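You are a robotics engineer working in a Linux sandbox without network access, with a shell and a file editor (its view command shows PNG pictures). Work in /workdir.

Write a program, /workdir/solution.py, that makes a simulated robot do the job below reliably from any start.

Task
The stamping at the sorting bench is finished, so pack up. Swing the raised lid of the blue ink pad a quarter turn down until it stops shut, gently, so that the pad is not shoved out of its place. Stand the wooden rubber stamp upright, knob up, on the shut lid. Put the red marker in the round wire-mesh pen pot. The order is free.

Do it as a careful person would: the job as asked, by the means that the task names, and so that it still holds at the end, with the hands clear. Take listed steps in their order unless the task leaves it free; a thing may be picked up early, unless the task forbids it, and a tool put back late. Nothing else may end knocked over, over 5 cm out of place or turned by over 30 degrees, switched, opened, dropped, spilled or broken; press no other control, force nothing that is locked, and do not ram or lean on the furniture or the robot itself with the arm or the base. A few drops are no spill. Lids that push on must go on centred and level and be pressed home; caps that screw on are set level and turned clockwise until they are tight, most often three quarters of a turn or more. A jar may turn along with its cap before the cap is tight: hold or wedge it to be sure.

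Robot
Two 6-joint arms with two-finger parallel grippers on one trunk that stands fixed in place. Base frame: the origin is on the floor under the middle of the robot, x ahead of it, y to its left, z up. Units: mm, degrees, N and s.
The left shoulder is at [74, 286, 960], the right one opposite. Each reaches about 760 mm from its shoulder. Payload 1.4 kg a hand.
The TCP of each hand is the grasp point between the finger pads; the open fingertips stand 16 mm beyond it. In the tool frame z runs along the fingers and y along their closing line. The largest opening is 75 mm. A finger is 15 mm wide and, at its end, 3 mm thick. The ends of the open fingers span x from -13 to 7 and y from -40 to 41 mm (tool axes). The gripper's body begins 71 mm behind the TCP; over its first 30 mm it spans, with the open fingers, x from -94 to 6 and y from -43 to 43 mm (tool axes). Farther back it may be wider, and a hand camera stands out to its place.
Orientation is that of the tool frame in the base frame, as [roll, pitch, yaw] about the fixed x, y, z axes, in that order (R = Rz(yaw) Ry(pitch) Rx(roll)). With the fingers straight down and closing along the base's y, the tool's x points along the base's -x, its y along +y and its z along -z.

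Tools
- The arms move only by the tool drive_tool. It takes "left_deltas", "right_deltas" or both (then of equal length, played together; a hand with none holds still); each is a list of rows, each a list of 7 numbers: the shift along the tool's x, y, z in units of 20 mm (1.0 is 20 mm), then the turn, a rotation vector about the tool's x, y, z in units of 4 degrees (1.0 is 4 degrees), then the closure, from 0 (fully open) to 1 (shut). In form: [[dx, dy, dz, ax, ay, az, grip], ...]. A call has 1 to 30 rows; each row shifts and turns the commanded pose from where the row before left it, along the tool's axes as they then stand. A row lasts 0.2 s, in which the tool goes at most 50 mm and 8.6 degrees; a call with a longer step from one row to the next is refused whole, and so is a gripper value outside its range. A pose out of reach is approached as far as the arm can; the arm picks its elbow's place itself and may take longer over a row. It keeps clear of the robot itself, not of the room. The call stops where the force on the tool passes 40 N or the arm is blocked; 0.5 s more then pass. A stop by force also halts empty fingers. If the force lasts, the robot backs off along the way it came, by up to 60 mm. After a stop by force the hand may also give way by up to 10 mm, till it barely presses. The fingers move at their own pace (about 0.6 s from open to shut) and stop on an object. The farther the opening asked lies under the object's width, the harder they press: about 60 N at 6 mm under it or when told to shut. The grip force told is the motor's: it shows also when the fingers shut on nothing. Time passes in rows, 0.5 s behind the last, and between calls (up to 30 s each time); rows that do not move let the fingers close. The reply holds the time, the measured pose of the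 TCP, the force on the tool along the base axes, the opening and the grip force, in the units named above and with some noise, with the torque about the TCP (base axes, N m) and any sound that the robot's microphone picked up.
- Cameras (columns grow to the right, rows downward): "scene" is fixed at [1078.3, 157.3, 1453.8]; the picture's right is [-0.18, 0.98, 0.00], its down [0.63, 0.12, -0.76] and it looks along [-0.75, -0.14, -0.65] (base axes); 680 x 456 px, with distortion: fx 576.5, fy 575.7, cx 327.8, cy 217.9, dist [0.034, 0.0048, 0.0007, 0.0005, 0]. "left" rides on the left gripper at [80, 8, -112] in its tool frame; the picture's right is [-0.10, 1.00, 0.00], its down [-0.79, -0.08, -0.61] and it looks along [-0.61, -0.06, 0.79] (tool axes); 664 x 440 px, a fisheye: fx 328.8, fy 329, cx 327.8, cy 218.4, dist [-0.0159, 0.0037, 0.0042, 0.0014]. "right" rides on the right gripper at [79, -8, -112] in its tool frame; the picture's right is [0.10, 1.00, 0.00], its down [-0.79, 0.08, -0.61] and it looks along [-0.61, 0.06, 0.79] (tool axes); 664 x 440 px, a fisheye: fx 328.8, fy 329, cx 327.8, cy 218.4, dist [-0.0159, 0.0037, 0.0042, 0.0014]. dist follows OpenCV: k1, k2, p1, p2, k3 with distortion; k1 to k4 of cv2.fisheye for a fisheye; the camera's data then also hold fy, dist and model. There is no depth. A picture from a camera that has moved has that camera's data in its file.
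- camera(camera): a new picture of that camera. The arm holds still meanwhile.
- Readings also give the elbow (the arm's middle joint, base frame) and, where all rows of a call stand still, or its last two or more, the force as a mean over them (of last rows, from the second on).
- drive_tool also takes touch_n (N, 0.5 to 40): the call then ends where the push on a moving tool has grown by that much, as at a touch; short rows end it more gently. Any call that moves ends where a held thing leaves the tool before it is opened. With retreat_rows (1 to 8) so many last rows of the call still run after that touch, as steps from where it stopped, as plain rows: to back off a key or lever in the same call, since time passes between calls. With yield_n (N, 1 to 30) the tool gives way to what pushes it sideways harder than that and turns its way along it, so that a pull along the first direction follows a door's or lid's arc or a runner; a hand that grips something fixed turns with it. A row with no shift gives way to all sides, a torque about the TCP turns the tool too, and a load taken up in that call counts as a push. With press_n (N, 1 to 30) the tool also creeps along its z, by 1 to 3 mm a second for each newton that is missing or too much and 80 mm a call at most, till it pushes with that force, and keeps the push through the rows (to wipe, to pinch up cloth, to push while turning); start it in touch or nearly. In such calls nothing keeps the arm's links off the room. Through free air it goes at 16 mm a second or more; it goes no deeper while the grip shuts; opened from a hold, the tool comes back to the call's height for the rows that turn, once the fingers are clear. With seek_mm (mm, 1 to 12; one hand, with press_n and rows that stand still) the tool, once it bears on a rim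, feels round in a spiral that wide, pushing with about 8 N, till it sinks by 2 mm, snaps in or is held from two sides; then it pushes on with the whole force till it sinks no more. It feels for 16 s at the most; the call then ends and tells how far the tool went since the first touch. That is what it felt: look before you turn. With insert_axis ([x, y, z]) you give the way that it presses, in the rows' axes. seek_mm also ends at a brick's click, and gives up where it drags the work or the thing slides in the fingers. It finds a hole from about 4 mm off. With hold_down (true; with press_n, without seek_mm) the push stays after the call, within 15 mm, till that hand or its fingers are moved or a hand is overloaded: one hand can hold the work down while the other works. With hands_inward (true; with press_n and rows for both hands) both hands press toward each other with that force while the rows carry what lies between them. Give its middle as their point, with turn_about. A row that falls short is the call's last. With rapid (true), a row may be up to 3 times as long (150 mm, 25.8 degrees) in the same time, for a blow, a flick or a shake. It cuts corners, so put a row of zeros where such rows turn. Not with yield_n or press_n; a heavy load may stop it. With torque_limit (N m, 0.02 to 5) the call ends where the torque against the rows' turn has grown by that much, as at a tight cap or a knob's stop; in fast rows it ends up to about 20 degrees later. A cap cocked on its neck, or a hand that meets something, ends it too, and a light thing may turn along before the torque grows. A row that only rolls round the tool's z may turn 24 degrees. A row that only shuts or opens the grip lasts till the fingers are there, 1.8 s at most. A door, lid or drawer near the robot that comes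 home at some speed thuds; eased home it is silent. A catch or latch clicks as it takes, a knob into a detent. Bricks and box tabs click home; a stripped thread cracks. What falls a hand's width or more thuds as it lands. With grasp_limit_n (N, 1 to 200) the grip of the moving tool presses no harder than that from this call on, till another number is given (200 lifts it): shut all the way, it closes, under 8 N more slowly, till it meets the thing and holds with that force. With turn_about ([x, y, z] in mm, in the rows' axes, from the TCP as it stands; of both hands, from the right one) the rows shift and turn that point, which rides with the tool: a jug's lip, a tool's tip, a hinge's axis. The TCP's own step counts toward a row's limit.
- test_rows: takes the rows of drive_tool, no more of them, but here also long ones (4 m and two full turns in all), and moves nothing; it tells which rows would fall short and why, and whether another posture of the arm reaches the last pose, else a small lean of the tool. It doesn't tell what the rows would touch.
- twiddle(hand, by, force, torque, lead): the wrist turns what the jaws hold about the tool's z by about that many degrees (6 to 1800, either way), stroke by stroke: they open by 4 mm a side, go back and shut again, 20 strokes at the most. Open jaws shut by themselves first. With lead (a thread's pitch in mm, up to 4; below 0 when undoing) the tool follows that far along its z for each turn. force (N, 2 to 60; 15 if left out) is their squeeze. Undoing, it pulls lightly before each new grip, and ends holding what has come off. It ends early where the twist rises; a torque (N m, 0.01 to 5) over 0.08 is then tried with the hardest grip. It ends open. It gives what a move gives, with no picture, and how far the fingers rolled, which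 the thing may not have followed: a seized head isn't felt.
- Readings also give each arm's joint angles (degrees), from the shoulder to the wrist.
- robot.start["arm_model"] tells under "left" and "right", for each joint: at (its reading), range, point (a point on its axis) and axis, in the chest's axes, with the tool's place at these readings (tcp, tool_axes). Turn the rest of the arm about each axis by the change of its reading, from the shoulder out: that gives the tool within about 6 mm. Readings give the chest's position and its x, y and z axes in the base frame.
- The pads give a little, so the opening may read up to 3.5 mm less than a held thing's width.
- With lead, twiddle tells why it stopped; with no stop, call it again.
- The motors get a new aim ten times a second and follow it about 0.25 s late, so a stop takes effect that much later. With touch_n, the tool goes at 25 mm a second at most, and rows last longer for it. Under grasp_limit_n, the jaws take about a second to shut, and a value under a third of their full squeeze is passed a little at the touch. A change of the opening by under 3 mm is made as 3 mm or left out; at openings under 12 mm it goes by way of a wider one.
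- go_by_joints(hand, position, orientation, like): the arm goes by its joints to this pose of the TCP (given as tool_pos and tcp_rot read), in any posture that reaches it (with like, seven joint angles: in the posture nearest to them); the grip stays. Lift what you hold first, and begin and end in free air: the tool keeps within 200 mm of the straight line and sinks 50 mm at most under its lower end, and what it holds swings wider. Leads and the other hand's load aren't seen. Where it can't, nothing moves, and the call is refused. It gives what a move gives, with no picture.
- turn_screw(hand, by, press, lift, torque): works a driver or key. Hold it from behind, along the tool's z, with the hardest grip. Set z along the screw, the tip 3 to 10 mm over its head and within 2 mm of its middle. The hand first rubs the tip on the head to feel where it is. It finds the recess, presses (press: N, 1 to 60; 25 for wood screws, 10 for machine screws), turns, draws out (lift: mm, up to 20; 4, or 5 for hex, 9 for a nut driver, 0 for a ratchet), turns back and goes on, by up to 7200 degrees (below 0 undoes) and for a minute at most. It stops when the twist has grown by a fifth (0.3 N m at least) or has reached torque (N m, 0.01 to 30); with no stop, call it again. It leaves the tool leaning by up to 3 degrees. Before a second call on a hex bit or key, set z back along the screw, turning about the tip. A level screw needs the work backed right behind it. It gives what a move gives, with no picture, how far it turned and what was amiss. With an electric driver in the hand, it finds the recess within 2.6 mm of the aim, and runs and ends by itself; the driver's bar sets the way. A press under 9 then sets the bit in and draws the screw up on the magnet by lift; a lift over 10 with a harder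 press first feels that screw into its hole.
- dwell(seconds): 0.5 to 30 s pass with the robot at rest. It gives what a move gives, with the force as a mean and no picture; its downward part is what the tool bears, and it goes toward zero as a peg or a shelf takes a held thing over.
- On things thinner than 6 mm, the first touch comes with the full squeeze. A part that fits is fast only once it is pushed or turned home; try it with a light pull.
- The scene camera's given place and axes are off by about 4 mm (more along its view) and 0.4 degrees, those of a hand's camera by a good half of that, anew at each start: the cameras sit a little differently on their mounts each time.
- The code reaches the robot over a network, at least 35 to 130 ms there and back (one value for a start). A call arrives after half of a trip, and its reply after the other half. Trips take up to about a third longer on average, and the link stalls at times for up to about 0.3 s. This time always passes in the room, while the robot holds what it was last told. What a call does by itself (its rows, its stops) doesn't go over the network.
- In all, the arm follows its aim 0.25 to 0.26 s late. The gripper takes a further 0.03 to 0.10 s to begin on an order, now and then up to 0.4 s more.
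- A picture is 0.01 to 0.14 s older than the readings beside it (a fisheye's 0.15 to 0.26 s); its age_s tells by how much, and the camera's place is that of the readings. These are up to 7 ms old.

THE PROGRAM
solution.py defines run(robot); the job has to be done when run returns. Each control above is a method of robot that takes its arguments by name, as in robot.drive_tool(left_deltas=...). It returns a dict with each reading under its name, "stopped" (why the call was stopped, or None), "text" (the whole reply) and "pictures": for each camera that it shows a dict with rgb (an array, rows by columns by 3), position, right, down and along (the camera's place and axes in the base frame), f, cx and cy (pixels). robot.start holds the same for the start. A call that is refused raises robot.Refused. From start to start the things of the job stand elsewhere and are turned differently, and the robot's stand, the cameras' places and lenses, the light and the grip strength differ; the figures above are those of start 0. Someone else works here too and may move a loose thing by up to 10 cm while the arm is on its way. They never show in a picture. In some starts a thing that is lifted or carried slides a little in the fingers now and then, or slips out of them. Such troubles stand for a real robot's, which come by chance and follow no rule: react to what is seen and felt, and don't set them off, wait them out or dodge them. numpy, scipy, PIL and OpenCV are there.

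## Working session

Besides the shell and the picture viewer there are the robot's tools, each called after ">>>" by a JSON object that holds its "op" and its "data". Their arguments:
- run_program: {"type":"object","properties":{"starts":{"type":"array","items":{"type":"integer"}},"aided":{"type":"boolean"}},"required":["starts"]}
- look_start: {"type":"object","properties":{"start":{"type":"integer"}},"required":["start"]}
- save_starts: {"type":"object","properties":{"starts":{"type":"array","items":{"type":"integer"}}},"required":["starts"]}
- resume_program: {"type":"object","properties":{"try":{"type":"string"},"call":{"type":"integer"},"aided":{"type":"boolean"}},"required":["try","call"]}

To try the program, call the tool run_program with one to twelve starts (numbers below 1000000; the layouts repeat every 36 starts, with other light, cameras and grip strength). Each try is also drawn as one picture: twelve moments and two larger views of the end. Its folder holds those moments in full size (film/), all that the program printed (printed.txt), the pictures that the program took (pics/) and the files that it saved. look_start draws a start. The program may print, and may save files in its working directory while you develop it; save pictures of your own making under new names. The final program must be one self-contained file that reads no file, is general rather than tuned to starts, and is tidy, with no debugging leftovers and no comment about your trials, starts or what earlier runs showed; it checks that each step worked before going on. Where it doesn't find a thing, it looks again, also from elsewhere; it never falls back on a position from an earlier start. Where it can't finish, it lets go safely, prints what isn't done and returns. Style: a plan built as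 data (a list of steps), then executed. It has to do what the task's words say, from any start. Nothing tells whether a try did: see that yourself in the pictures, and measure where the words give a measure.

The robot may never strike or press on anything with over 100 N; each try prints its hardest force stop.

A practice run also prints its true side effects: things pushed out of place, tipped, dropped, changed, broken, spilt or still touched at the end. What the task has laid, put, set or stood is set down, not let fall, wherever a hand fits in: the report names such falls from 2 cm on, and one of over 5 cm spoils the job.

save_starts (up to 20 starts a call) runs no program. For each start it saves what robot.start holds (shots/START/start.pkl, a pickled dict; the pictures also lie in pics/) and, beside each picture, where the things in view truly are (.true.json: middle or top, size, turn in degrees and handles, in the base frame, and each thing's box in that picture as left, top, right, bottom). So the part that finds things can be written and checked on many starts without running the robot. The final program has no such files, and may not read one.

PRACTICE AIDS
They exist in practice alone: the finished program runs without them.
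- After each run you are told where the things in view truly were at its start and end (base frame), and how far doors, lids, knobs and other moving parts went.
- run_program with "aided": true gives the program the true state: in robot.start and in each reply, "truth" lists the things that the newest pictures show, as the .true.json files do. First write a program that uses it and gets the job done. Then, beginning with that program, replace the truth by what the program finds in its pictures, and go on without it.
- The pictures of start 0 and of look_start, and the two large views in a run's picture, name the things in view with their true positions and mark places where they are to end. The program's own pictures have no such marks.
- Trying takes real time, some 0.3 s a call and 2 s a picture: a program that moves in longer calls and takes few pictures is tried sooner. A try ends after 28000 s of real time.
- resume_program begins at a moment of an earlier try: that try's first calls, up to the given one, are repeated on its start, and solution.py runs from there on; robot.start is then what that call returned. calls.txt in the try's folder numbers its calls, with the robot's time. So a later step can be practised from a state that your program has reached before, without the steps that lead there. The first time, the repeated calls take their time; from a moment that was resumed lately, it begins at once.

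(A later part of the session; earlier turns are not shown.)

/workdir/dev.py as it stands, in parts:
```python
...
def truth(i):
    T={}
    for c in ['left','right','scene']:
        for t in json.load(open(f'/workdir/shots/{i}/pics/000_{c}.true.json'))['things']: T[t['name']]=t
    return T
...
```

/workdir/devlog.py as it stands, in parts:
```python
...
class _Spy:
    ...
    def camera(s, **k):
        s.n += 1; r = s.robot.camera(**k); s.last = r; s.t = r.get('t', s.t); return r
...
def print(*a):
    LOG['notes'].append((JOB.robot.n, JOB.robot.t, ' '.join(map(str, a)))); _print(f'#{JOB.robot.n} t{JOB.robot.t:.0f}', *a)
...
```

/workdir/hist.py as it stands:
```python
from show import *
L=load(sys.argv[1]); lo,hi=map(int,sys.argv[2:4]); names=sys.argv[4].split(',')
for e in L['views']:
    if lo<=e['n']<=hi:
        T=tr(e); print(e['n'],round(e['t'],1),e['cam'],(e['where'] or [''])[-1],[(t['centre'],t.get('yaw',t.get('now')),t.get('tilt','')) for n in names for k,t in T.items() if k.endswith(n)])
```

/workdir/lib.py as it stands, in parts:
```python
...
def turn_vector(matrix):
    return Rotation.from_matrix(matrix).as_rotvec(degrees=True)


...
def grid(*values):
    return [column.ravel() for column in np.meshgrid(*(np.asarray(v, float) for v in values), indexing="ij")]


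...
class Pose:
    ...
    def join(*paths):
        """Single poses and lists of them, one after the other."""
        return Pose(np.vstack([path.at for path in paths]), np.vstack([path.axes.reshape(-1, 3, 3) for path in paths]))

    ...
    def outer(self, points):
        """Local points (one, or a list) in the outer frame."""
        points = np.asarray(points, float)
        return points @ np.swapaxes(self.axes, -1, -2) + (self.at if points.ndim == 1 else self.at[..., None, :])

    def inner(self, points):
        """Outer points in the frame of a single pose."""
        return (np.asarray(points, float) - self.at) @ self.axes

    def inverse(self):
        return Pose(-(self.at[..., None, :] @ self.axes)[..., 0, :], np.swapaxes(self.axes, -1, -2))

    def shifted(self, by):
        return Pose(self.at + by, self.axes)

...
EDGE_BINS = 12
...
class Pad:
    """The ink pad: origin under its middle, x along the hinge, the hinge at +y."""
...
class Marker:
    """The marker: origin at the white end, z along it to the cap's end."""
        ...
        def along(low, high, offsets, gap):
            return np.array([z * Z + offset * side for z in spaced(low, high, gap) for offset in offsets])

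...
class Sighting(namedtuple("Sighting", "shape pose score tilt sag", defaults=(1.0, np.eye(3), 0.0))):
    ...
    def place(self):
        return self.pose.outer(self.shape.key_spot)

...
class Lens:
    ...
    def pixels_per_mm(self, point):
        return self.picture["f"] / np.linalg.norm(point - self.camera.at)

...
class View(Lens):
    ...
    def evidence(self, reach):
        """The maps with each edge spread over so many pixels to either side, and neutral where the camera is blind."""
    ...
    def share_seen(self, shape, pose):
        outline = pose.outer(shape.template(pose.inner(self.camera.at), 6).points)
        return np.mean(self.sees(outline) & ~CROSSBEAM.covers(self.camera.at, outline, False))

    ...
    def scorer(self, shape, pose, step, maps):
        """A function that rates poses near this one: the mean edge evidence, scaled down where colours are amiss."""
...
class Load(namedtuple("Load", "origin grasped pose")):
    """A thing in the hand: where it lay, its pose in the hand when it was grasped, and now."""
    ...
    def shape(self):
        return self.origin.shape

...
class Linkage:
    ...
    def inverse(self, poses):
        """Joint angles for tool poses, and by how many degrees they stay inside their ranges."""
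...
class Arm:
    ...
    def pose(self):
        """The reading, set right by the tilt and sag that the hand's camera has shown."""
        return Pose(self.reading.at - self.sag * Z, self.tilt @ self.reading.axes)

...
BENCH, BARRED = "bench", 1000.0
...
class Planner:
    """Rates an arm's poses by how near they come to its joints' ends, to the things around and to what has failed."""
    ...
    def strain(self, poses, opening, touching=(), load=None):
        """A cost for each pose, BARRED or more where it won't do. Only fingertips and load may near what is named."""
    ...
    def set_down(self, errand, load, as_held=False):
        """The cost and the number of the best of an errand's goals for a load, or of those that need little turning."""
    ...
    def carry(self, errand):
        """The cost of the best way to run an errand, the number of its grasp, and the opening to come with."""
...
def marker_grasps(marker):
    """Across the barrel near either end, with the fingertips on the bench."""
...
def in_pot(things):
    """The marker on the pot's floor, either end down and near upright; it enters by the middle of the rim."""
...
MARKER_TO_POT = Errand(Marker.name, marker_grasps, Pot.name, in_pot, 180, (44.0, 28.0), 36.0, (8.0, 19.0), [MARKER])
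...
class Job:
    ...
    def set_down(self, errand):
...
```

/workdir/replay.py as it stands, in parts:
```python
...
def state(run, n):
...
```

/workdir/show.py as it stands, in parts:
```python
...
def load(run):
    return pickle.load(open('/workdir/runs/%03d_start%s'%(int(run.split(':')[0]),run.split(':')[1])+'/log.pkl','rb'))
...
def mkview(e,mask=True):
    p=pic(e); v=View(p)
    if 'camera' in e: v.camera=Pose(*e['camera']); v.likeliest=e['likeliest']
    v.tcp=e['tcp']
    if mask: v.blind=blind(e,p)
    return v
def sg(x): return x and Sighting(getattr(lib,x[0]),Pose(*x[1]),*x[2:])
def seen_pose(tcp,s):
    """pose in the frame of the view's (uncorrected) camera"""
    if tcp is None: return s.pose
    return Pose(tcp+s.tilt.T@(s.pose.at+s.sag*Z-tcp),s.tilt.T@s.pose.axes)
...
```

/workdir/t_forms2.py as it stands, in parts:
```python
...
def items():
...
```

View /workdir/v/s.png

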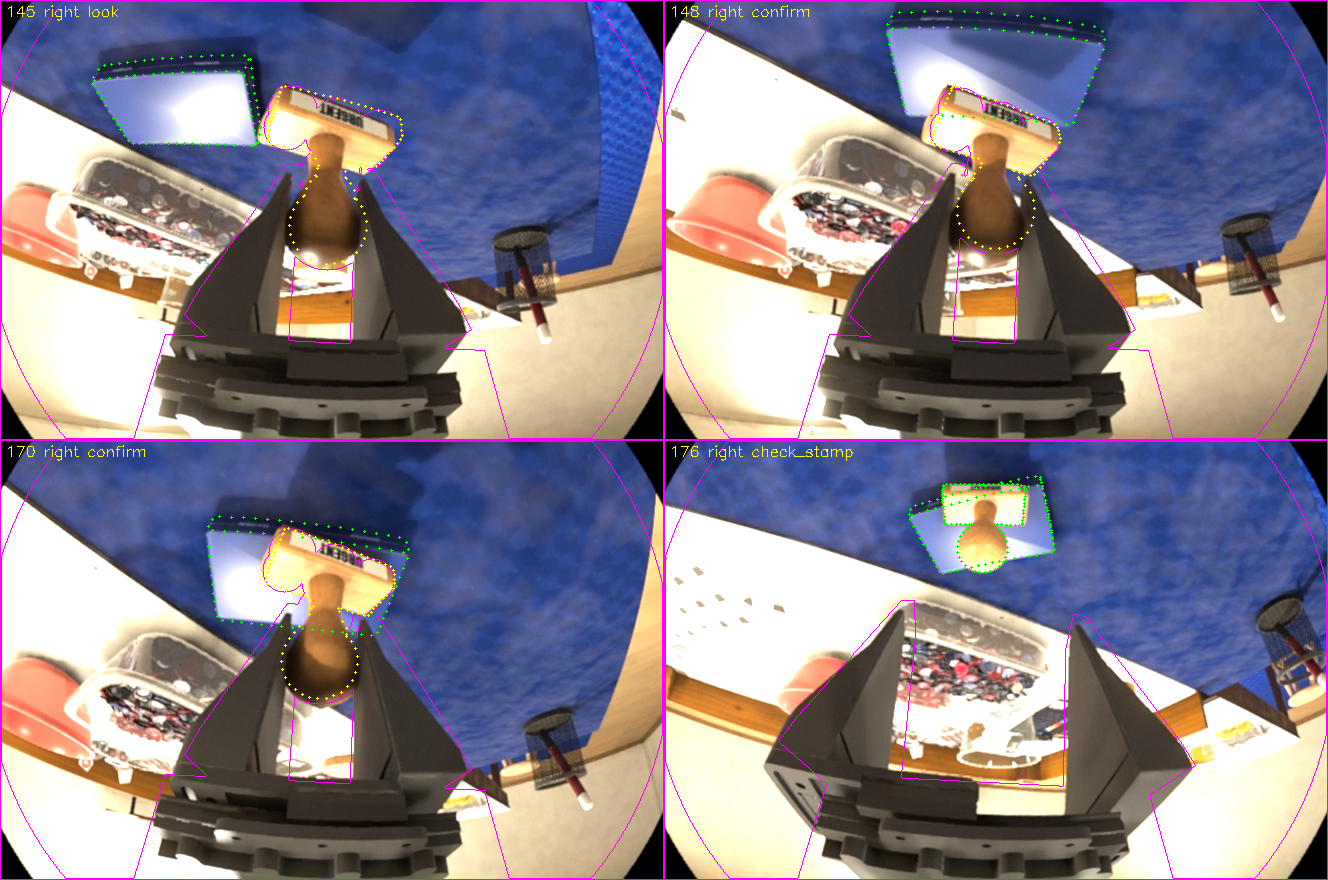

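```bash
cd /workdir && export OMP_NUM_THREADS=1 OPENBLAS_NUM_THREADS=1; python hist.py 065:96 40 360 marker,pot | awk '{k=$5$6$7$8$9$10$11$12$13$14$15$16; if (k!=p) print; p=k}' | cut -c1-170; python show.py 065:96 finds 100 175 | grep -E "POT" | grep -v scene | cut -c1-220; python show.py 065:96 views "[138,142,146]" 0.75; cat replay.py | head -50
```

```text
40 100.8 left confirm [([615.0, 55.0, 727.0], -90.0, 90), ([470.0, 274.0, 769.0], -116.0, 0)]
57 128.8 scene locate [([607.0, 59.0, 727.0], -92.0, 90), ([470.0, 274.0, 769.0], -116.0, 0)]
84 194.4 scene glance [([600.0, 67.0, 762.0], -98.0, 97), ([470.0, 274.0, 769.0], -116.0, 0)]
105 223.9 scene locate [([464.0, 93.0, 727.0], -50.0, 90), ([470.0, 274.0, 769.0], -116.0, 0)]
134 269.9 scene glance [([458.0, 99.0, 778.0], -51.0, 90), ([470.0, 274.0, 769.0], -116.0, 0)]
137 281.2 scene glance [([472.0, 263.0, 947.0], 4.0, 171), ([470.0, 274.0, 769.0], -116.0, 0)]
141 285.5 scene glance [([468.0, 266.0, 938.0], 4.0, 174), ([470.0, 274.0, 769.0], -116.0, 0)]
145 292.7 scene glance [([403.0, 329.0, 918.0], -41.0, 157), ([470.0, 274.0, 769.0], -116.0, 0)]
146 292.7 left look [([404.0, 329.0, 918.0], -41.0, 157), ([470.0, 274.0, 769.0], -116.0, 0)]
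169 332.2 scene glance [([470.0, 93.0, 727.0], -51.0, 90), ([470.0, 274.0, 769.0], -116.0, 0)]
250 469.1 scene glance [([468.0, 97.0, 779.0], -51.0, 90), ([470.0, 274.0, 769.0], -116.0, 0)]
253 480.0 scene glance [([451.0, 282.0, 927.0], -30.0, 175), ([470.0, 274.0, 769.0], -116.0, 0)]
257 485.0 scene glance [([453.0, 283.0, 916.0], -30.0, 175), ([470.0, 274.0, 769.0], -116.0, 0)]
259 485.0 scene glance [([452.0, 283.0, 916.0], -30.0, 175), ([470.0, 274.0, 769.0], -116.0, 0)]
284 530.1 scene glance [([482.0, 97.0, 727.0], 126.0, 90), ([470.0, 274.0, 769.0], -116.0, 0)]
316 579.2 scene glance [([478.0, 100.0, 775.0], 126.0, 91), ([470.0, 274.0, 769.0], -116.0, 0)]
319 588.8 scene glance [([305.0, 278.0, 909.0], -119.0, 157), ([470.0, 274.0, 769.0], -116.0, 0)]
322 593.8 scene glance [([467.0, 251.0, 919.0], -117.0, 172), ([470.0, 274.0, 769.0], -116.0, 0)]
342 613.5 scene glance [([464.0, 248.0, 814.0], -118.0, 174), ([470.0, 274.0, 769.0], -115.0, 0)]
350 630.7 scene glance [([483.0, 287.0, 803.0], 178.0, 148), ([470.0, 274.0, 769.0], -116.0, 0)]
138 left set_down/look any None share None -> ('POT', [477, 266, 722], -0.0, 'tilt', 0.8, 'sag', 3.7) off None {'POT': -0.0} 
138 left set_down/look again POT share 0.0 -> None off None {} 
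142 left set_down/look any None share None -> ('POT', [562, 155, 722], 0.24, 'tilt', 2.1, 'sag', 4.8) off None {'POT': 0.24} 
142 left set_down/look again POT share 0.0 -> None off None {} 
146 left set_down/look any None share None -> ('POT', [438, 335, 722], -0.0, 'tilt', 0.8, 'sag', 3.7) off None {'POT': -0.0} 
146 left set_down/look again POT share 0.21 -> None off None {} 
170 left check_marker/look any None share None -> ('FULL_POT', [466, 271, 722], 2.59, 'tilt', 4.3, 'sag', 9.1) off None {'FULL_POT': 2.59} 
170 left check_marker/look again FULL_POT share 1.0 -> ('FULL_POT', [466, 271, 722], 2.59, 'tilt', 4.3, 'sag', 9.1) off 14 {} 
[138, 142, 146]
"""state(RUN:START, n): a Job as it stood after call n"""
from show import *
class Fake:
    def __init__(s, i): s.start = pickle.load(open(f'/workdir/shots/{i%36}/start.pkl','rb')); s.Refused = ValueError
def state(run, n):
    L = load(run); job = Job(Fake(int(run.split(':')[1])))
    e = ([e for e in L['views'] if e['n'] > n] + L['views'][-1:])[0]
    for k, s in e['things'].items(): job.things[k] = sg(s)
    for a in job.arms:
        d = e['arms'][a.side]; a.tilt, a.sag, a.reading, a.width, a.angles = d['tilt'], d['sag'], Pose(*d['reading']), d['width'], d['angles']
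        if d['load']: a.load = Load(Sighting(getattr(lib, d['load'][0]), ORIGIN), Pose(*d['load'][2]), Pose(*d['load'][1]))
        ms = [m for m in L['moves'] if m['side'] == a.side and m['n'] <= n]
        if ms:
            m = ms[-1]; a.read({f'{a.side}_tcp_rot': m['rot'], f'{a.side}_tool_pos': m['pos'], f'{a.side}_joint angles': m['q'], f'{a.side}_gripper_width': m['w'], f'{a.side}_contact_force': m['F']}); a.aim = Pose(*m['aim']); job.last = a if m['n'] == n else getattr(job, 'last', a)
    job.arm = job.last
    return job
```

View /workdir/v/s.png

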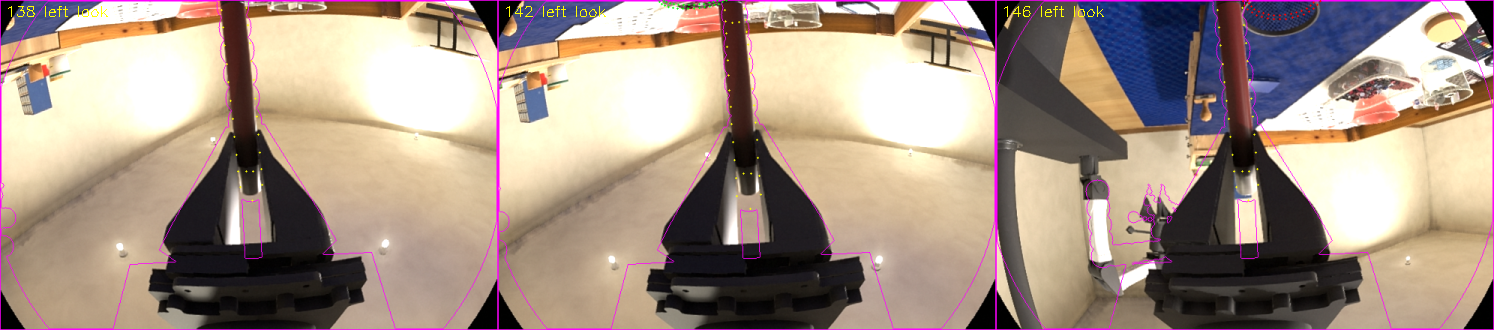

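```bash
cd /workdir; cat /tmp/bash_jobs.1000/6a5f8bb02dd4/stdout /tmp/bash_jobs.1000/6a5f8bb02dd4/stderr; ps aux | grep t_forms2 | head
```

```text
663 {('open', False): 154, ('open', True): 120, ('flat', False): 253, ('flat', True): 72, ('shut', False): 64, ('shut', True): 0}
agent    15965  0.0  0.0   4320  2648 ?        S    03:19   0:00 grep t_forms2
```

```bash
cd /workdir && export OMP_NUM_THREADS=1 OPENBLAS_NUM_THREADS=1; cat > t_tmp.py <<'EOF'
from replay import *
job=state('065:96',105)
L=load('065:96')
e=[e for e in L['views'] if e['n']==105][0]
for f in e['finds']:
    if f['new']: s=sg(f['new']); job.things[s.shape.name]=s
print({k:(v.place.round(),round(v.score,2)) for k,v in job.things.items()})
for a in job.arms:
    pl=Planner(a,job.things); thing=job.things[Marker.name]
    c,i,o=pl.carry(MARKER_TO_POT); print(a.side,round(c,1),i,o, 'tilt',turn_vector(a.tilt).round(1),a.sag)
    grasps,gc=marker_grasps(thing.pose); along,pitch,flip=grid([24, 34, 44, 78, 112], np.arange(-40, 41, 5), [0, 180])
    cost=gc+pl.strain(grasps,44.,(Marker.name,BENCH))+pl.strain(grasps.shifted(45*Z),44.,(Marker.name,))
    for i in np.argsort(cost)[:60]:
        if cost[i]>=BARRED: break
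        held=grasps[i].inverse()@thing.pose; c,j=pl.set_down(MARKER_TO_POT,Load(thing,held,held))
        h=in_pot(job.things)[0][j]@held.inverse()
        print('  ',along[i],pitch[i],flip[i],round(cost[i],1),round(c,1),'elev',np.degrees(np.arcsin((h.axes@a.camera.axes[:,2])[2])).round())
EOF
python t_tmp.py
```

```text
{'ink pad': (array([ 561., -113.,  728.]), 1.69), 'pen pot': (array([479., 268., 722.]), 2.75), 'rubber stamp': (array([ 442., -212.,  740.]), 2.32), 'red marker': (array([476.,  93., 727.]), 2.55)}
left 1.7 45 44.0 tilt [ 3.9 -3.4 -0.2] -12.100559910630368
   34.0 10.0 0.0 0.4 6.3 elev -56.0
   34.0 15.0 0.0 0.4 4.4 elev -60.0
   34.0 5.0 0.0 0.4 1004.9 elev 35.0
   34.0 -5.0 180.0 0.4 1.6 elev 24.0
   34.0 -10.0 180.0 0.5 1.5 elev 19.0
   34.0 20.0 0.0 0.5 3.0 elev -57.0
   34.0 0.0 0.0 0.5 1005.6 elev 32.0
   34.0 25.0 0.0 0.6 2.2 elev -62.0
   34.0 -15.0 180.0 0.6 1.1 elev 23.0
   34.0 -5.0 0.0 0.6 1004.7 elev 33.0
   44.0 10.0 0.0 0.7 14.3 elev -47.0
   24.0 10.0 0.0 0.7 3.9 elev -56.0
   24.0 -5.0 180.0 0.7 1.4 elev 33.0
   44.0 15.0 0.0 0.7 7.3 elev -52.0
   24.0 15.0 0.0 0.7 2.6 elev -60.0
   44.0 5.0 0.0 0.7 1004.9 elev 42.0
   24.0 5.0 0.0 0.7 5.5 elev -60.0
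   34.0 0.0 180.0 0.7 2.3 elev 29.0
   24.0 -10.0 180.0 0.8 1.2 elev 28.0
   44.0 -10.0 180.0 0.8 2.3 elev 19.0
   34.0 30.0 0.0 0.8 1.7 elev -67.0
   44.0 20.0 0.0 0.8 4.5 elev -57.0
   24.0 20.0 0.0 0.8 1.8 elev -57.0
   44.0 0.0 0.0 0.8 1005.8 elev 35.0
   24.0 0.0 0.0 0.8 8.0 elev -55.0
   24.0 0.0 180.0 0.8 1.8 elev 29.0
   24.0 -15.0 180.0 0.9 1.1 elev 23.0
   34.0 -20.0 180.0 0.9 1.1 elev 18.0
   44.0 -5.0 180.0 0.9 3.1 elev 24.0
   34.0 -10.0 0.0 0.9 1005.1 elev 32.0
   44.0 25.0 0.0 0.9 3.6 elev -62.0
   24.0 25.0 0.0 0.9 1.4 elev -62.0
   44.0 -5.0 0.0 1.0 1004.9 elev 24.0
   24.0 -5.0 0.0 1.0 1005.0 elev 41.0
   44.0 -15.0 180.0 1.0 1.8 elev 14.0
   34.0 35.0 0.0 1.0 1.5 elev -72.0
   24.0 -20.0 180.0 1.1 1.0 elev 18.0
   24.0 30.0 0.0 1.1 1.1 elev -67.0
   44.0 30.0 0.0 1.1 2.6 elev -59.0
   34.0 -25.0 180.0 1.2 1.0 elev 13.0
   44.0 -10.0 0.0 1.3 1005.1 elev 32.0
   24.0 -10.0 0.0 1.3 1005.1 elev 32.0
   24.0 5.0 180.0 1.3 2.3 elev 34.0
   34.0 -15.0 0.0 1.3 1004.7 elev 31.0
   44.0 -20.0 180.0 1.3 1.5 elev 9.0
   34.0 40.0 0.0 1.3 1.2 elev -77.0
   24.0 35.0 0.0 1.4 0.9 elev -72.0
   44.0 35.0 0.0 1.4 2.3 elev -72.0
   112.0 10.0 0.0 1.4 510.8 elev 30.0
   78.0 10.0 0.0 1.4 1004.7 elev 38.0
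   112.0 15.0 0.0 1.4 1005.0 elev 45.0
   78.0 15.0 0.0 1.4 1004.6 elev -52.0
   112.0 5.0 0.0 1.4 8.4 elev 25.0
   78.0 5.0 0.0 1.4 1004.8 elev 42.0
   34.0 5.0 180.0 1.4 3.4 elev 25.0
   44.0 0.0 180.0 1.5 4.5 elev 29.0
   112.0 20.0 0.0 1.5 1005.2 elev -57.0
   78.0 20.0 0.0 1.5 1005.2 elev -57.0
   78.0 0.0 0.0 1.5 1004.6 elev 37.0
   24.0 -25.0 180.0 1.5 1.0 elev 13.0
right 1006.1 24 44.0 tilt [-1.6  0.1  0. ] -1.7671972394027624
   34.0 15.0 0.0 0.1 1006.5 elev 57.0
   34.0 20.0 0.0 0.2 1006.3 elev 57.0
   34.0 25.0 0.0 0.3 1006.6 elev 56.0
   24.0 15.0 0.0 0.4 1006.2 elev 52.0
   34.0 30.0 0.0 0.4 1007.1 elev 53.0
   24.0 20.0 0.0 0.5 1005.6 elev 51.0
   44.0 20.0 0.0 0.5 1007.1 elev 48.0
   34.0 35.0 0.0 0.6 1007.3 elev 57.0
   24.0 25.0 0.0 0.6 1007.4 elev 49.0
   44.0 25.0 0.0 0.6 1007.1 elev 54.0
   44.0 30.0 0.0 0.8 1008.6 elev 65.0
   24.0 30.0 0.0 0.8 1006.7 elev 49.0
   44.0 15.0 0.0 0.8 1008.3 elev 59.0
   34.0 40.0 0.0 0.8 1010.0 elev 59.0
   44.0 35.0 0.0 0.9 1007.3 elev 63.0
   24.0 35.0 0.0 0.9 1010.3 elev 54.0
   24.0 40.0 0.0 1.2 1015.3 elev 59.0
   44.0 40.0 0.0 1.2 1009.3 elev 63.0
   24.0 10.0 0.0 1.2 1005.8 elev 52.0
   78.0 25.0 0.0 1.3 1006.0 elev 45.0
   78.0 30.0 0.0 1.4 1006.3 elev 58.0
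   112.0 35.0 0.0 1.6 1006.9 elev 55.0
   78.0 35.0 0.0 1.6 1006.8 elev 65.0
   78.0 40.0 0.0 1.8 1007.0 elev 59.0
   112.0 40.0 0.0 1.8 1011.7 elev 59.0
   112.0 30.0 0.0 2.2 1007.1 elev 59.0
   34.0 10.0 0.0 5.3 1006.5 elev 56.0
   78.0 20.0 0.0 6.1 1005.1 elev 64.0
```

```bash
cd /workdir && export OMP_NUM_THREADS=1 OPENBLAS_NUM_THREADS=1; python show.py 065:96 moves 48 60 | cut -c1-200; python show.py 065:96 moves 82 110 | cut -c1-170 | grep -v lower; python - <<'EOF'
from show import *
L=load('065:96')
for e in L['views']:
    if 100<=e['n']<=110: print(e['n'],e['where'],{k:(v[0],sg(v).place.round().tolist(),round(v[2],2)) for k,v in e['things'].items()}, [(f['kind'],f['new'] and (f['new'][0],sg(f['new']).place.round().tolist(),round(f['new'][2],2))) for f in e['finds'] if f['kind']=='find_any'])
EOF
```

```text
48 110.1 l 1 pick/approach/lower [572.9, 71.8, 729.2] lag [1.2, 1.7, 12.9] 0.3 F [-7, 4, 5] w 44.0  
49 110.9 l 1 pick/approach/lower [572.7, 71.9, 729.1] lag [1.1, 1.8, 15.8] 0.3 F [-6, 3, 6] w 44.0  
50 112.1 l 3 pick/approach/lower [572.6, 71.9, 729.2] lag [1.0, 1.8, 3.1] 0.2 F [-6, 3, 2] w 44.0  
53 117.5 l 7 do/pick/grip [573.8, 70.5, 729.4] lag [2.2, 0.4, 3.3] 0.6 F [-5, 3, 0] w 12.9  
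54 120.1 l 8 attempt/do/pick [568.8, 72.3, 771.6] lag [-2.8, 2.2, -14.5] 1.0 F [-1, 0, 0] w 0.0 stopped in row 8 (left hand): the held thing left the tool; the commanded pose is now the measured one {
55 122.3 l 8 attempt/do/withdraw [566.1, 74.0, 829.6] lag [-2.7, 1.7, -14.0] 1.6 F [13, -5, -1] w 0.0  
56 128.8 l 26 do/retire/travel [235.8, 508.4, 1005.5] lag [2.3, 1.6, -1.2] 0.3 F [3, 3, 3] w 0.0  
58 135.2 l 21 do/overlook/travel [521.5, 112.2, 905.6] lag [0.7, -0.6, 8.9] 1.1 F [5, -2, 3] w 75.1  
60 167.2 l 6 pick/face/travel [542.6, 69.7, 832.6] lag [0.6, -0.1, 8.6] 0.6 F [1, -1, 2] w 75.1  
82 192.1 l 7 bring_near/pick/grip [564.1, 76.4, 728.3] lag [2.3, 1.1, 3.3] 0.7 F [-1, 0, 0] w 12.9  
83 194.4 l 8 do/bring_near/pick [557.6, 79.6, 772.4] lag [-4.2, 4.3, -12.6] 1.6 F [0, 0, -3] w 12.9  
85 199.2 l 13 bring_near/set_down/travel [423.9, 75.2, 755.1] lag [-0.3, 0.3, -5.2] 0.7 F [5, -4, -2] w 12.9  
86 200.0 l 1 bring_near/set_down/settle [421.9, 76.0, 758.0] lag [-2.7, 1.4, -7.4] 1.1 F [1, 1, -1] w 12.9  
99 212.3 l 3 set_down/let_go/grip [424.5, 74.8, 727.6] lag [6.3, -4.0, 1.7] 1.8 F [0, 0, 0] w 15.9  
100 214.3 l 6 set_down/let_go/grip [426.5, 72.5, 729.2] lag [8.3, -6.3, 3.3] 2.3 F [0, 0, 1] w 35.5  
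101 216.4 l 7 bring_near/set_down/let_go [397.1, 65.8, 764.2] lag [0.1, 1.8, -4.5] 0.5 F [2, 0, -2] w 35.5  
102 217.8 l 4 bring_near/set_down/let_go [395.7, 67.1, 811.8] lag [-1.3, 3.1, -6.9] 0.9 F [1, 0, -3] w 35.5  
103 219.2 l 4 do/retire/withdraw [393.9, 66.2, 843.9] lag [-3.0, 2.2, -6.8] 0.9 F [2, -1, -4] w 35.5  
104 223.9 l 19 do/retire/travel [233.6, 506.1, 1004.9] lag [0.1, -0.7, -3.0] 0.2 F [-1, -3, -2] w 35.5  
107 237.3 l 30 pick/face/travel [465.4, 318.7, 914.8] lag [-3.6, -0.1, 2.7] 0.6 F [0, 0, 1] w 74.7  
108 242.0 l 20 pick/face/travel [476.0, 63.5, 830.4] lag [-0.6, 2.5, 5.0] 0.7 F [-4, 5, 0] w 74.7  
105 ['try_step', 'attempt', 'do', 'bring_near', 'locate'] {'ink pad': ('SHUT_PAD', [561.0, -113.0, 728.0], 1.69), 'pen pot': ('FULL_POT', [479.0, 268.0, 722.0], 2.75), 'rubber stamp': ('STAMP', [442.0, -212.0, 740.0], 2.32)} [('find_any', ('MARKER', [476.0, 93.0, 727.0], 2.55))]
106 ['try_step', 'attempt', 'do', 'locate', 'glance'] {'ink pad': ('SHUT_PAD', [561.0, -113.0, 728.0], 1.69), 'pen pot': ('POT', [479.0, 268.0, 722.0], 2.75), 'rubber stamp': ('STAMP', [442.0, -212.0, 740.0], 2.32), 'red marker': ('MARKER', [476.0, 93.0, 727.0], 2.55)} [('find_any', ('SHUT_PAD', [567.0, -115.0, 728.0], 1.36)), ('find_any', ('POT', [478.0, 269.0, 722.0], 2.76)), ('find_any', ('STAMP', [442.0, -212.0, 740.0], 2.33)), ('find_any', ('MARKER', [476.0, 94.0, 727.0], 2.58))]
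109 ['try_step', 'attempt', 'do', 'pick', 'look', 'glance'] {'ink pad': ('SHUT_PAD', [561.0, -113.0, 728.0], 1.69), 'pen pot': ('POT', [479.0, 268.0, 722.0], 2.75), 'rubber stamp': ('STAMP', [442.0, -212.0, 740.0], 2.32), 'red marker': ('MARKER', [476.0, 93.0, 727.0], 2.55)} [('find_any', ('SHUT_PAD', [567.0, -115.0, 728.0], 1.35)), ('find_any', ('POT', [479.0, 267.0, 722.0], 2.75)), ('find_any', ('STAMP', [442.0, -212.0, 740.0], 2.33))]
110 ['try_step', 'attempt', 'do', 'pick', 'look'] {'ink pad': ('SHUT_PAD', [561.0, -113.0, 728.0], 1.69), 'pen pot': ('POT', [479.0, 268.0, 722.0], 2.75), 'rubber stamp': ('STAMP', [442.0, -212.0, 740.0], 2.32), 'red marker': ('MARKER', [476.0, 93.0, 727.0], 2.55)} [('find_any', ('MARKER', [472.0, 117.0, 727.0], 3.02))]
```

```bash
cd /workdir && export OMP_NUM_THREADS=1 OPENBLAS_NUM_THREADS=1; cat > t_forms3.py <<'EOF'
from show import *
from multiprocessing import Pool
R=pickle.load(open('v/forms2.pkl','rb'))
class Part:
    key_spot=Pad.key_spot
    def __init__(s,shape,sel): s.shape,s.sel=shape,sel
    def template(s,eye,step):
        w=s.shape.template(eye,step); m=s.sel(w.points,w.tangents)
        return w._replace(points=w.points[m],tangents=w.tangents[m])
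def parts(shape):
    def lidd(p): return -(shape.lid.inner(p)[:,1])
    return [Part(shape,lambda p,t:(lidd(p)>16)&(abs(t[:,0])>0.9)&((p[:,2]>14)|(p[:,1]>45))),
            Part(shape,lambda p,t:(lidd(p)>16)&(abs(t[:,0])<0.1)&(p[:,0]>0)&((p[:,2]>14)|(p[:,1]>45))),
            Part(shape,lambda p,t:(lidd(p)>16)&(abs(t[:,0])<0.1)&(p[:,0]<0)&((p[:,2]>14)|(p[:,1]>45))),
            Part(shape,lambda p,t:(lidd(p)>16)&((p[:,2]>14)|(p[:,1]>45)))]
_c={}
def one(r):
    (d,i,k,sc),n,where,F,truth=r
    if d not in _c: _c.clear(); _c[d]=pickle.load(open(d+'/log.pkl','rb'))
    e=_c[d]['views'][i]; v=mkview(e); out={}
    for name in ('OPEN_PAD','FLAT_PAD','SHUT_PAD'):
        if not F[name]: out[name]=(0,[0]*4,999,0); continue
        s=sg(F[name][0]); pose=seen_pose(v.tcp,s); ev=[0]*4
        if name!='SHUT_PAD':
            ev=[]
            maps=v.evidence(min(v.pixels_per_mm(pose.outer(Pad.key_spot)),14)); maps[EDGE_BINS:]=1
            for p in parts(s.shape):
                try: ev.append(float(v.scorer(p,pose,3.5,maps)(pose[None])[0]))
                except Exception as x: ev.append(np.nan)
        out[name]=(s.score,ev,np.linalg.norm(s.pose.at-truth[0]),v.share_seen(s.shape,pose))
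    return d[5:],n,k,sc,where[-2:],truth[2],out
if __name__=='__main__':
    with Pool(2) as p: O=p.map(one,R,chunksize=8)
    pickle.dump(O,open('v/forms3.pkl','wb'))
EOF
time python t_forms3.py 2>&1 | tail -3
cat > t_forms4.py <<'EOF'
import pickle, numpy as np
O=pickle.load(open('v/forms3.pkl','rb'))
def show(o):
    d,n,k,sc,w,a,F=o; print(d,n,k,'scene' if sc else 'hand',w[0],a,' | '.join(f"{m[:4]} {F[m][0]:.2f} d{F[m][2]:.0f} s{F[m][3]:.2f} {np.round(F[m][1],2).tolist() if m!='SHUT_PAD' else ''}" for m in F))
print('open/shut with flat>0.8')
for o in sorted([o for o in O if o[2]!='flat' and o[6]['FLAT_PAD'][0]>0.8],key=lambda o:-o[6]['FLAT_PAD'][0]): show(o)
print('flat, where another is as high')
for o in sorted([o for o in O if o[2]=='flat' and max(o[6]['OPEN_PAD'][0],o[6]['SHUT_PAD'][0])>o[6]['FLAT_PAD'][0] and max(o[6]['OPEN_PAD'][0],o[6]['SHUT_PAD'][0])>0.9],key=lambda o:o[6]['FLAT_PAD'][0]-o[6]['OPEN_PAD'][0])[:30]: show(o)
EOF
python t_forms4.py
```

```text
open/shut with flat>0.8
062_start41 47 open scene confirm 89.1 OPEN 1.66 d3 s1.00 [0.48, 0.91, 0.83, 0.61] | FLAT 1.86 d3 s1.00 [0.73, 0.42, 0.21, 0.53] | SHUT 1.02 d75 s1.00 
053_start21 45 open scene confirm 83.8 OPEN 1.68 d11 s1.00 [0.89, 0.62, 0.65, 0.82] | FLAT 1.52 d12 s1.00 [0.61, 0.06, 0.46, 0.45] | SHUT 0.40 d34 s1.00 
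044_start41 9 open scene confirm 85.0 OPEN 1.80 d4 s1.00 [0.85, 0.59, 0.42, 0.74] | FLAT 1.47 d4 s1.00 [0.35, 0.53, 0.03, 0.36] | SHUT 0.56 d66 s1.00 
057_start77 6 open scene look 85.0 OPEN 1.66 d10 s1.00 [0.86, 0.67, 0.62, 0.78] | FLAT 1.46 d11 s1.00 [0.64, 0.53, 0.04, 0.49] | SHUT 0.62 d76 s1.00 
064_start21 45 open scene confirm 87.4 OPEN 1.51 d11 s1.00 [0.33, 0.73, 0.76, 0.44] | FLAT 1.27 d10 s1.00 [0.42, 0.07, 0.38, 0.34] | SHUT 0.57 d75 s1.00 
065_start95 6 open hand shut_lid 85.0 OPEN 2.24 d6 s1.00 [0.93, 0.83, 0.89, 0.91] | FLAT 1.26 d5 s1.00 [0.73, 0.86, 0.05, 0.65] | SHUT 0.48 d93 s1.00 
065_start95 10 open hand check_lid 85.0 OPEN 2.12 d6 s0.98 [0.86, 0.85, 0.75, 0.84] | FLAT 1.26 d6 s1.00 [0.92, 0.9, 0.07, 0.76] | SHUT 0.58 d146 s0.81 
056_start70 8 open scene confirm 85.0 OPEN 1.84 d3 s1.00 [0.86, 0.68, 0.8, 0.82] | FLAT 1.13 d4 s1.00 [0.55, 0.22, 0.33, 0.39] | SHUT 0.33 d128 s1.00 
063_start7 43 open hand check_lid 94.2 OPEN 1.51 d13 s0.99 [0.46, 0.12, 0.85, 0.47] | FLAT 1.04 d7 s0.97 [0.75, 0.06, 0.21, 0.47] | SHUT 0.39 d78 s0.88 
050_start85 23 open scene confirm 85.0 OPEN 1.65 d10 s1.00 [0.45, 0.47, 0.7, 0.48] | FLAT 0.97 d15 s0.95 [0.26, 0.44, 0.03, 0.28] | SHUT 0.28 d16 s1.00 
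062_start16 72 open scene confirm 84.2 OPEN 1.86 d13 s1.00 [0.8, 0.8, 0.68, 0.77] | FLAT 0.93 d13 s1.00 [0.68, 0.05, 0.19, 0.39] | SHUT 0.35 d91 s1.00 
063_start16 75 open scene confirm 82.9 OPEN 1.78 d14 s1.00 [0.88, 0.78, 0.66, 0.82] | FLAT 0.90 d13 s1.00 [0.77, 0.05, 0.15, 0.42] | SHUT 0.36 d90 s1.00 
044_start43 6 open hand shut_lid 85.0 OPEN 1.82 d4 s1.00 [0.92, 0.8, 0.9, 0.9] | FLAT 0.88 d6 s0.77 [0.2, 0.14, 0.2, 0.19] | SHUT 0.46 d85 s0.30 
057_start79 8 open hand shut_lid 85.0 OPEN 1.95 d2 s1.00 [0.93, 0.82, 0.92, 0.91] | FLAT 0.88 d2 s0.99 [0.25, 0.58, 0.03, 0.34] | SHUT 0.42 d85 s0.37 
065_start91 7 open hand shut_lid 85.0 OPEN 1.98 d4 s1.00 [0.91, 0.77, 0.75, 0.88] | FLAT 0.87 d0 s0.86 [0.2, 0.2, 0.21, 0.21] | SHUT 0.48 d99 s0.95 
054_start9 7 open hand shut_lid 85.0 OPEN 1.89 d9 s1.00 [0.9, 0.73, 0.76, 0.87] | FLAT 0.86 d5 s0.98 [0.1, 0.12, 0.41, 0.22] | SHUT 0.75 d113 s0.85 
054_start61 8 open hand shut_lid 85.0 OPEN 1.93 d3 s1.00 [0.9, 0.81, 0.93, 0.89] | FLAT 0.85 d7 s0.83 [0.2, 0.2, 0.2, 0.2] | SHUT 0.46 d70 s0.44 
065_start88 7 open scene confirm 85.0 OPEN 1.77 d4 s1.00 [0.84, 0.55, 0.35, 0.71] | FLAT 0.84 d5 s1.00 [0.33, 0.04, 0.07, 0.19] | SHUT 0.39 d77 s1.00 
050_start61 8 open hand shut_lid 85.0 OPEN 1.95 d4 s1.00 [0.9, 0.8, 0.89, 0.89] | FLAT 0.84 d7 s0.83 [0.2, 0.19, 0.2, 0.2] | SHUT 0.45 d71 s0.44 
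056_start67 5 open hand shut_lid 85.0 OPEN 1.95 d5 s1.00 [0.9, 0.8, 0.78, 0.87] | FLAT 0.84 d5 s0.81 [0.2, 0.16, 0.17, 0.19] | SHUT 0.27 d18 s1.00 
050_start59 6 open hand shut_lid 85.0 OPEN 2.07 d6 s1.00 [0.92, 0.86, 0.9, 0.91] | FLAT 0.83 d6 s1.00 [0.14, 0.93, 0.08, 0.4] | SHUT 0.39 d142 s0.88 
065_start95 17 open hand check_lid 85.0 OPEN 2.18 d5 s1.00 [0.95, 0.79, 0.87, 0.91] | FLAT 0.82 d6 s1.00 [0.28, 0.46, 0.04, 0.3] | SHUT 0.87 d143 s0.77 
050_start57 8 open scene confirm 85.0 OPEN 1.88 d11 s1.00 [0.83, 0.54, 0.74, 0.79] | FLAT 0.82 d11 s1.00 [0.48, 0.07, 0.2, 0.3] | SHUT 0.53 d75 s1.00 
054_start57 8 open scene confirm 85.0 OPEN 1.88 d11 s1.00 [0.84, 0.54, 0.73, 0.79] | FLAT 0.82 d11 s1.00 [0.46, 0.07, 0.19, 0.29] | SHUT 0.53 d74 s1.00 
056_start65 8 open scene confirm 85.0 OPEN 1.79 d5 s1.00 [0.85, 0.58, 0.37, 0.77] | FLAT 0.81 d5 s1.00 [0.26, 0.35, 0.16, 0.27] | SHUT 0.31 d75 s1.00 
044_start42 8 open hand shut_lid 85.0 OPEN 1.82 d6 s1.00 [0.9, 0.8, 0.84, 0.88] | FLAT 0.81 d7 s0.79 [0.2, 0.19, 0.2, 0.2] | SHUT 0.74 d74 s0.45 
050_start55 7 open hand shut_lid 85.0 OPEN 1.81 d3 s1.00 [0.88, 0.82, 0.6, 0.83] | FLAT 0.81 d4 s0.83 [0.2, 0.2, 0.19, 0.2] | SHUT 0.53 d93 s0.88 
flat, where another is as high
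063_start41 23 flat hand approach 180.0 OPEN 1.29 d70 s0.56 [0.64, 0.28, 0.18, 0.5] | FLAT 0.59 d7 s0.99 [0.4, 0.65, 0.52, 0.55] | SHUT 1.35 d73 s0.95 
064_start5 22 flat hand approach 180.0 OPEN 1.34 d71 s0.69 [0.66, 0.36, 0.19, 0.46] | FLAT 0.70 d73 s0.48 [0.62, 0.96, 0.8, 0.79] | SHUT 1.31 d75 s0.96 
064_start33 22 flat hand approach 180.0 OPEN 1.42 d74 s0.19 [0.67, 0.12, 0.17, 0.49] | FLAT 0.83 d74 s0.00 [0.82, 0.25, 0.6, 0.6] | SHUT 1.85 d89 s0.00 
053_start5 18 flat hand approach 180.0 OPEN 1.19 d65 s0.71 [0.69, 0.21, 0.1, 0.51] | FLAT 0.65 d7 s1.00 [0.77, 0.63, 0.87, 0.71] | SHUT 1.38 d75 s1.00 
064_start16 21 flat hand approach 180.0 OPEN 0.96 d86 s0.50 [0.55, 0.15, 0.15, 0.42] | FLAT 0.52 d7 s0.61 [0.61, 0.15, 0.65, 0.5] | SHUT 1.31 d76 s0.89 
053_start31 16 flat hand approach 175.3 OPEN 1.02 d2 s0.71 [0.41, 0.04, 0.2, 0.29] | FLAT 0.61 d14 s0.78 [0.57, 0.2, 0.71, 0.39] | SHUT 1.12 d84 s0.61 
051_start11 27 flat hand do 180.0 OPEN 1.20 d56 s0.72 [0.71, 0.3, 0.07, 0.42] | FLAT 0.80 d8 s0.63 [0.68, 0.73, 0.77, 0.75] | SHUT 1.60 d73 s0.87 
055_start11 16 flat hand approach 180.0 OPEN 1.18 d68 s0.64 [0.64, 0.18, 0.37, 0.49] | FLAT 0.79 d13 s0.96 [0.71, 0.56, 0.48, 0.65] | SHUT 1.52 d26 s0.98 
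051_start4 15 flat hand do 180.0 OPEN 1.09 d5 s0.80 [0.24, 0.1, 0.02, 0.18] | FLAT 0.71 d8 s0.91 [0.5, 0.13, 0.14, 0.41] | SHUT 0.67 d5 s0.90 
050_start50 85 flat scene look 179.9 OPEN 0.92 d17 s0.75 [0.18, 0.18, 0.2, 0.18] | FLAT 0.56 d15 s0.89 [0.15, 0.11, 0.31, 0.21] | SHUT 0.65 d64 s1.00 
061_start33 22 flat hand approach 180.0 OPEN 1.33 d76 s0.05 [0.71, 0.12, 0.25, 0.45] | FLAT 0.99 d18 s0.00 [0.79, 0.75, 0.61, 0.74] | SHUT 1.80 d90 s0.00 
054_start9 20 flat hand shut_lid 180.0 OPEN 0.82 d127 s0.69 [0.7, 0.2, 0.2, 0.57] | FLAT 0.48 d7 s0.22 [0.91, 0.95, 0.9, 0.92] | SHUT 1.45 d69 s0.61 
053_start11 17 flat hand approach 180.0 OPEN 1.17 d67 s0.64 [0.65, 0.15, 0.38, 0.5] | FLAT 0.83 d9 s0.95 [0.69, 0.63, 0.81, 0.71] | SHUT 1.55 d27 s0.98 
057_start73 211 flat hand approach 180.0 OPEN 1.20 d67 s0.52 [0.64, 0.57, 0.13, 0.55] | FLAT 0.86 d74 s0.30 [0.78, 0.77, 0.42, 0.73] | SHUT 1.77 d14 s0.54 
061_start16 22 flat hand approach 180.0 OPEN 0.95 d88 s0.50 [0.56, 0.16, 0.16, 0.43] | FLAT 0.63 d2 s0.77 [0.69, 0.73, 0.64, 0.71] | SHUT 1.25 d76 s0.97 
063_start16 21 flat hand approach 180.0 OPEN 0.91 d94 s0.56 [0.53, 0.16, 0.14, 0.41] | FLAT 0.64 d2 s0.77 [0.7, 0.69, 0.62, 0.68] | SHUT 1.26 d77 s0.95 
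059_start73 9 flat hand approach 180.0 OPEN 0.93 d16 s0.62 [0.64, 0.2, 0.07, 0.38] | FLAT 0.66 d17 s0.62 [0.63, 0.61, 0.2, 0.38] | SHUT 1.00 d78 s0.57 
060_start21 55 flat hand approach 180.0 OPEN 1.15 d58 s0.50 [0.53, 0.23, 0.42, 0.46] | FLAT 0.92 d2 s0.67 [0.61, 0.78, 0.35, 0.67] | SHUT 1.23 d70 s0.89 
051_start2 22 flat hand do 180.0 OPEN 0.96 d116 s0.41 [0.9, 0.2, 0.28, 0.45] | FLAT 0.76 d18 s0.97 [0.88, 0.76, 0.53, 0.76] | SHUT 1.51 d76 s0.94 
053_start31 33 flat scene locate 175.3 OPEN 1.10 d18 s1.00 [0.04, 0.1, 0.06, 0.06] | FLAT 0.90 d19 s1.00 [0.39, 0.58, 0.36, 0.42] | SHUT 0.62 d73 s1.00 
058_start73 9 flat hand approach 180.0 OPEN 0.91 d15 s0.60 [0.61, 0.2, 0.06, 0.37] | FLAT 0.71 d8 s0.53 [0.74, 0.68, 0.2, 0.5] | SHUT 0.95 d79 s0.58 
053_start15 43 flat hand approach 180.0 OPEN 1.67 d7 s0.79 [0.21, 0.2, 0.2, 0.21] | FLAT 1.51 d8 s0.97 [0.65, 0.91, 0.91, 0.74] | SHUT 1.45 d73 s0.94 
055_start11 29 flat scene confirm 180.0 OPEN 1.11 d7 s0.66 [0.16, 0.04, 0.2, 0.14] | FLAT 0.97 d7 s0.58 [0.32, 0.74, 0.2, 0.43] | SHUT 0.32 d89 s0.69 
051_start4 11 flat hand do 180.0 OPEN 1.45 d2 s1.00 [0.52, 0.09, 0.05, 0.39] | FLAT 1.32 d10 s1.00 [0.6, 0.16, 0.16, 0.48] | SHUT 0.83 d58 s1.00 
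060_start19 16 flat hand approach 180.0 OPEN 0.90 d117 s0.72 [0.79, 0.63, 0.11, 0.65] | FLAT 0.77 d5 s1.00 [0.85, 0.7, 0.54, 0.69] | SHUT 1.41 d62 s1.00 
051_start14 21 flat hand do 180.0 OPEN 0.78 d14 s0.71 [0.42, 0.87, 0.22, 0.46] | FLAT 0.66 d40 s0.89 [0.23, 0.57, 0.66, 0.51] | SHUT 1.27 d69 s0.98 
053_start15 17 flat hand approach 180.0 OPEN 1.70 d7 s0.76 [0.25, 0.21, 0.2, 0.24] | FLAT 1.59 d8 s0.97 [0.68, 0.92, 0.89, 0.76] | SHUT 1.53 d72 s0.88 
051_start20 19 flat hand do 180.0 OPEN 1.67 d3 s0.65 [0.31, 0.14, 0.4, 0.31] | FLAT 1.57 d2 s0.87 [0.66, 0.84, 0.87, 0.78] | SHUT 1.17 d73 s0.92 
060_start5 85 flat hand approach 180.0 OPEN 0.57 d105 s0.16 [0.22, 0.15, 0.2, 0.2] | FLAT 0.48 d112 s0.19 [0.22, 0.13, 0.2, 0.2] | SHUT 1.03 d9 s0.69 
061_start24 14 flat hand lead_pad 180.0 OPEN 0.72 d15 s1.00 [0.15, 0.11, 0.03, 0.12] | FLAT 0.64 d17 s0.91 [0.21, 0.84, 0.21, 0.33] | SHUT 0.92 d87 s0.53 
real	3m5.098s
user	5m52.199s
sys	0m9.664s
```

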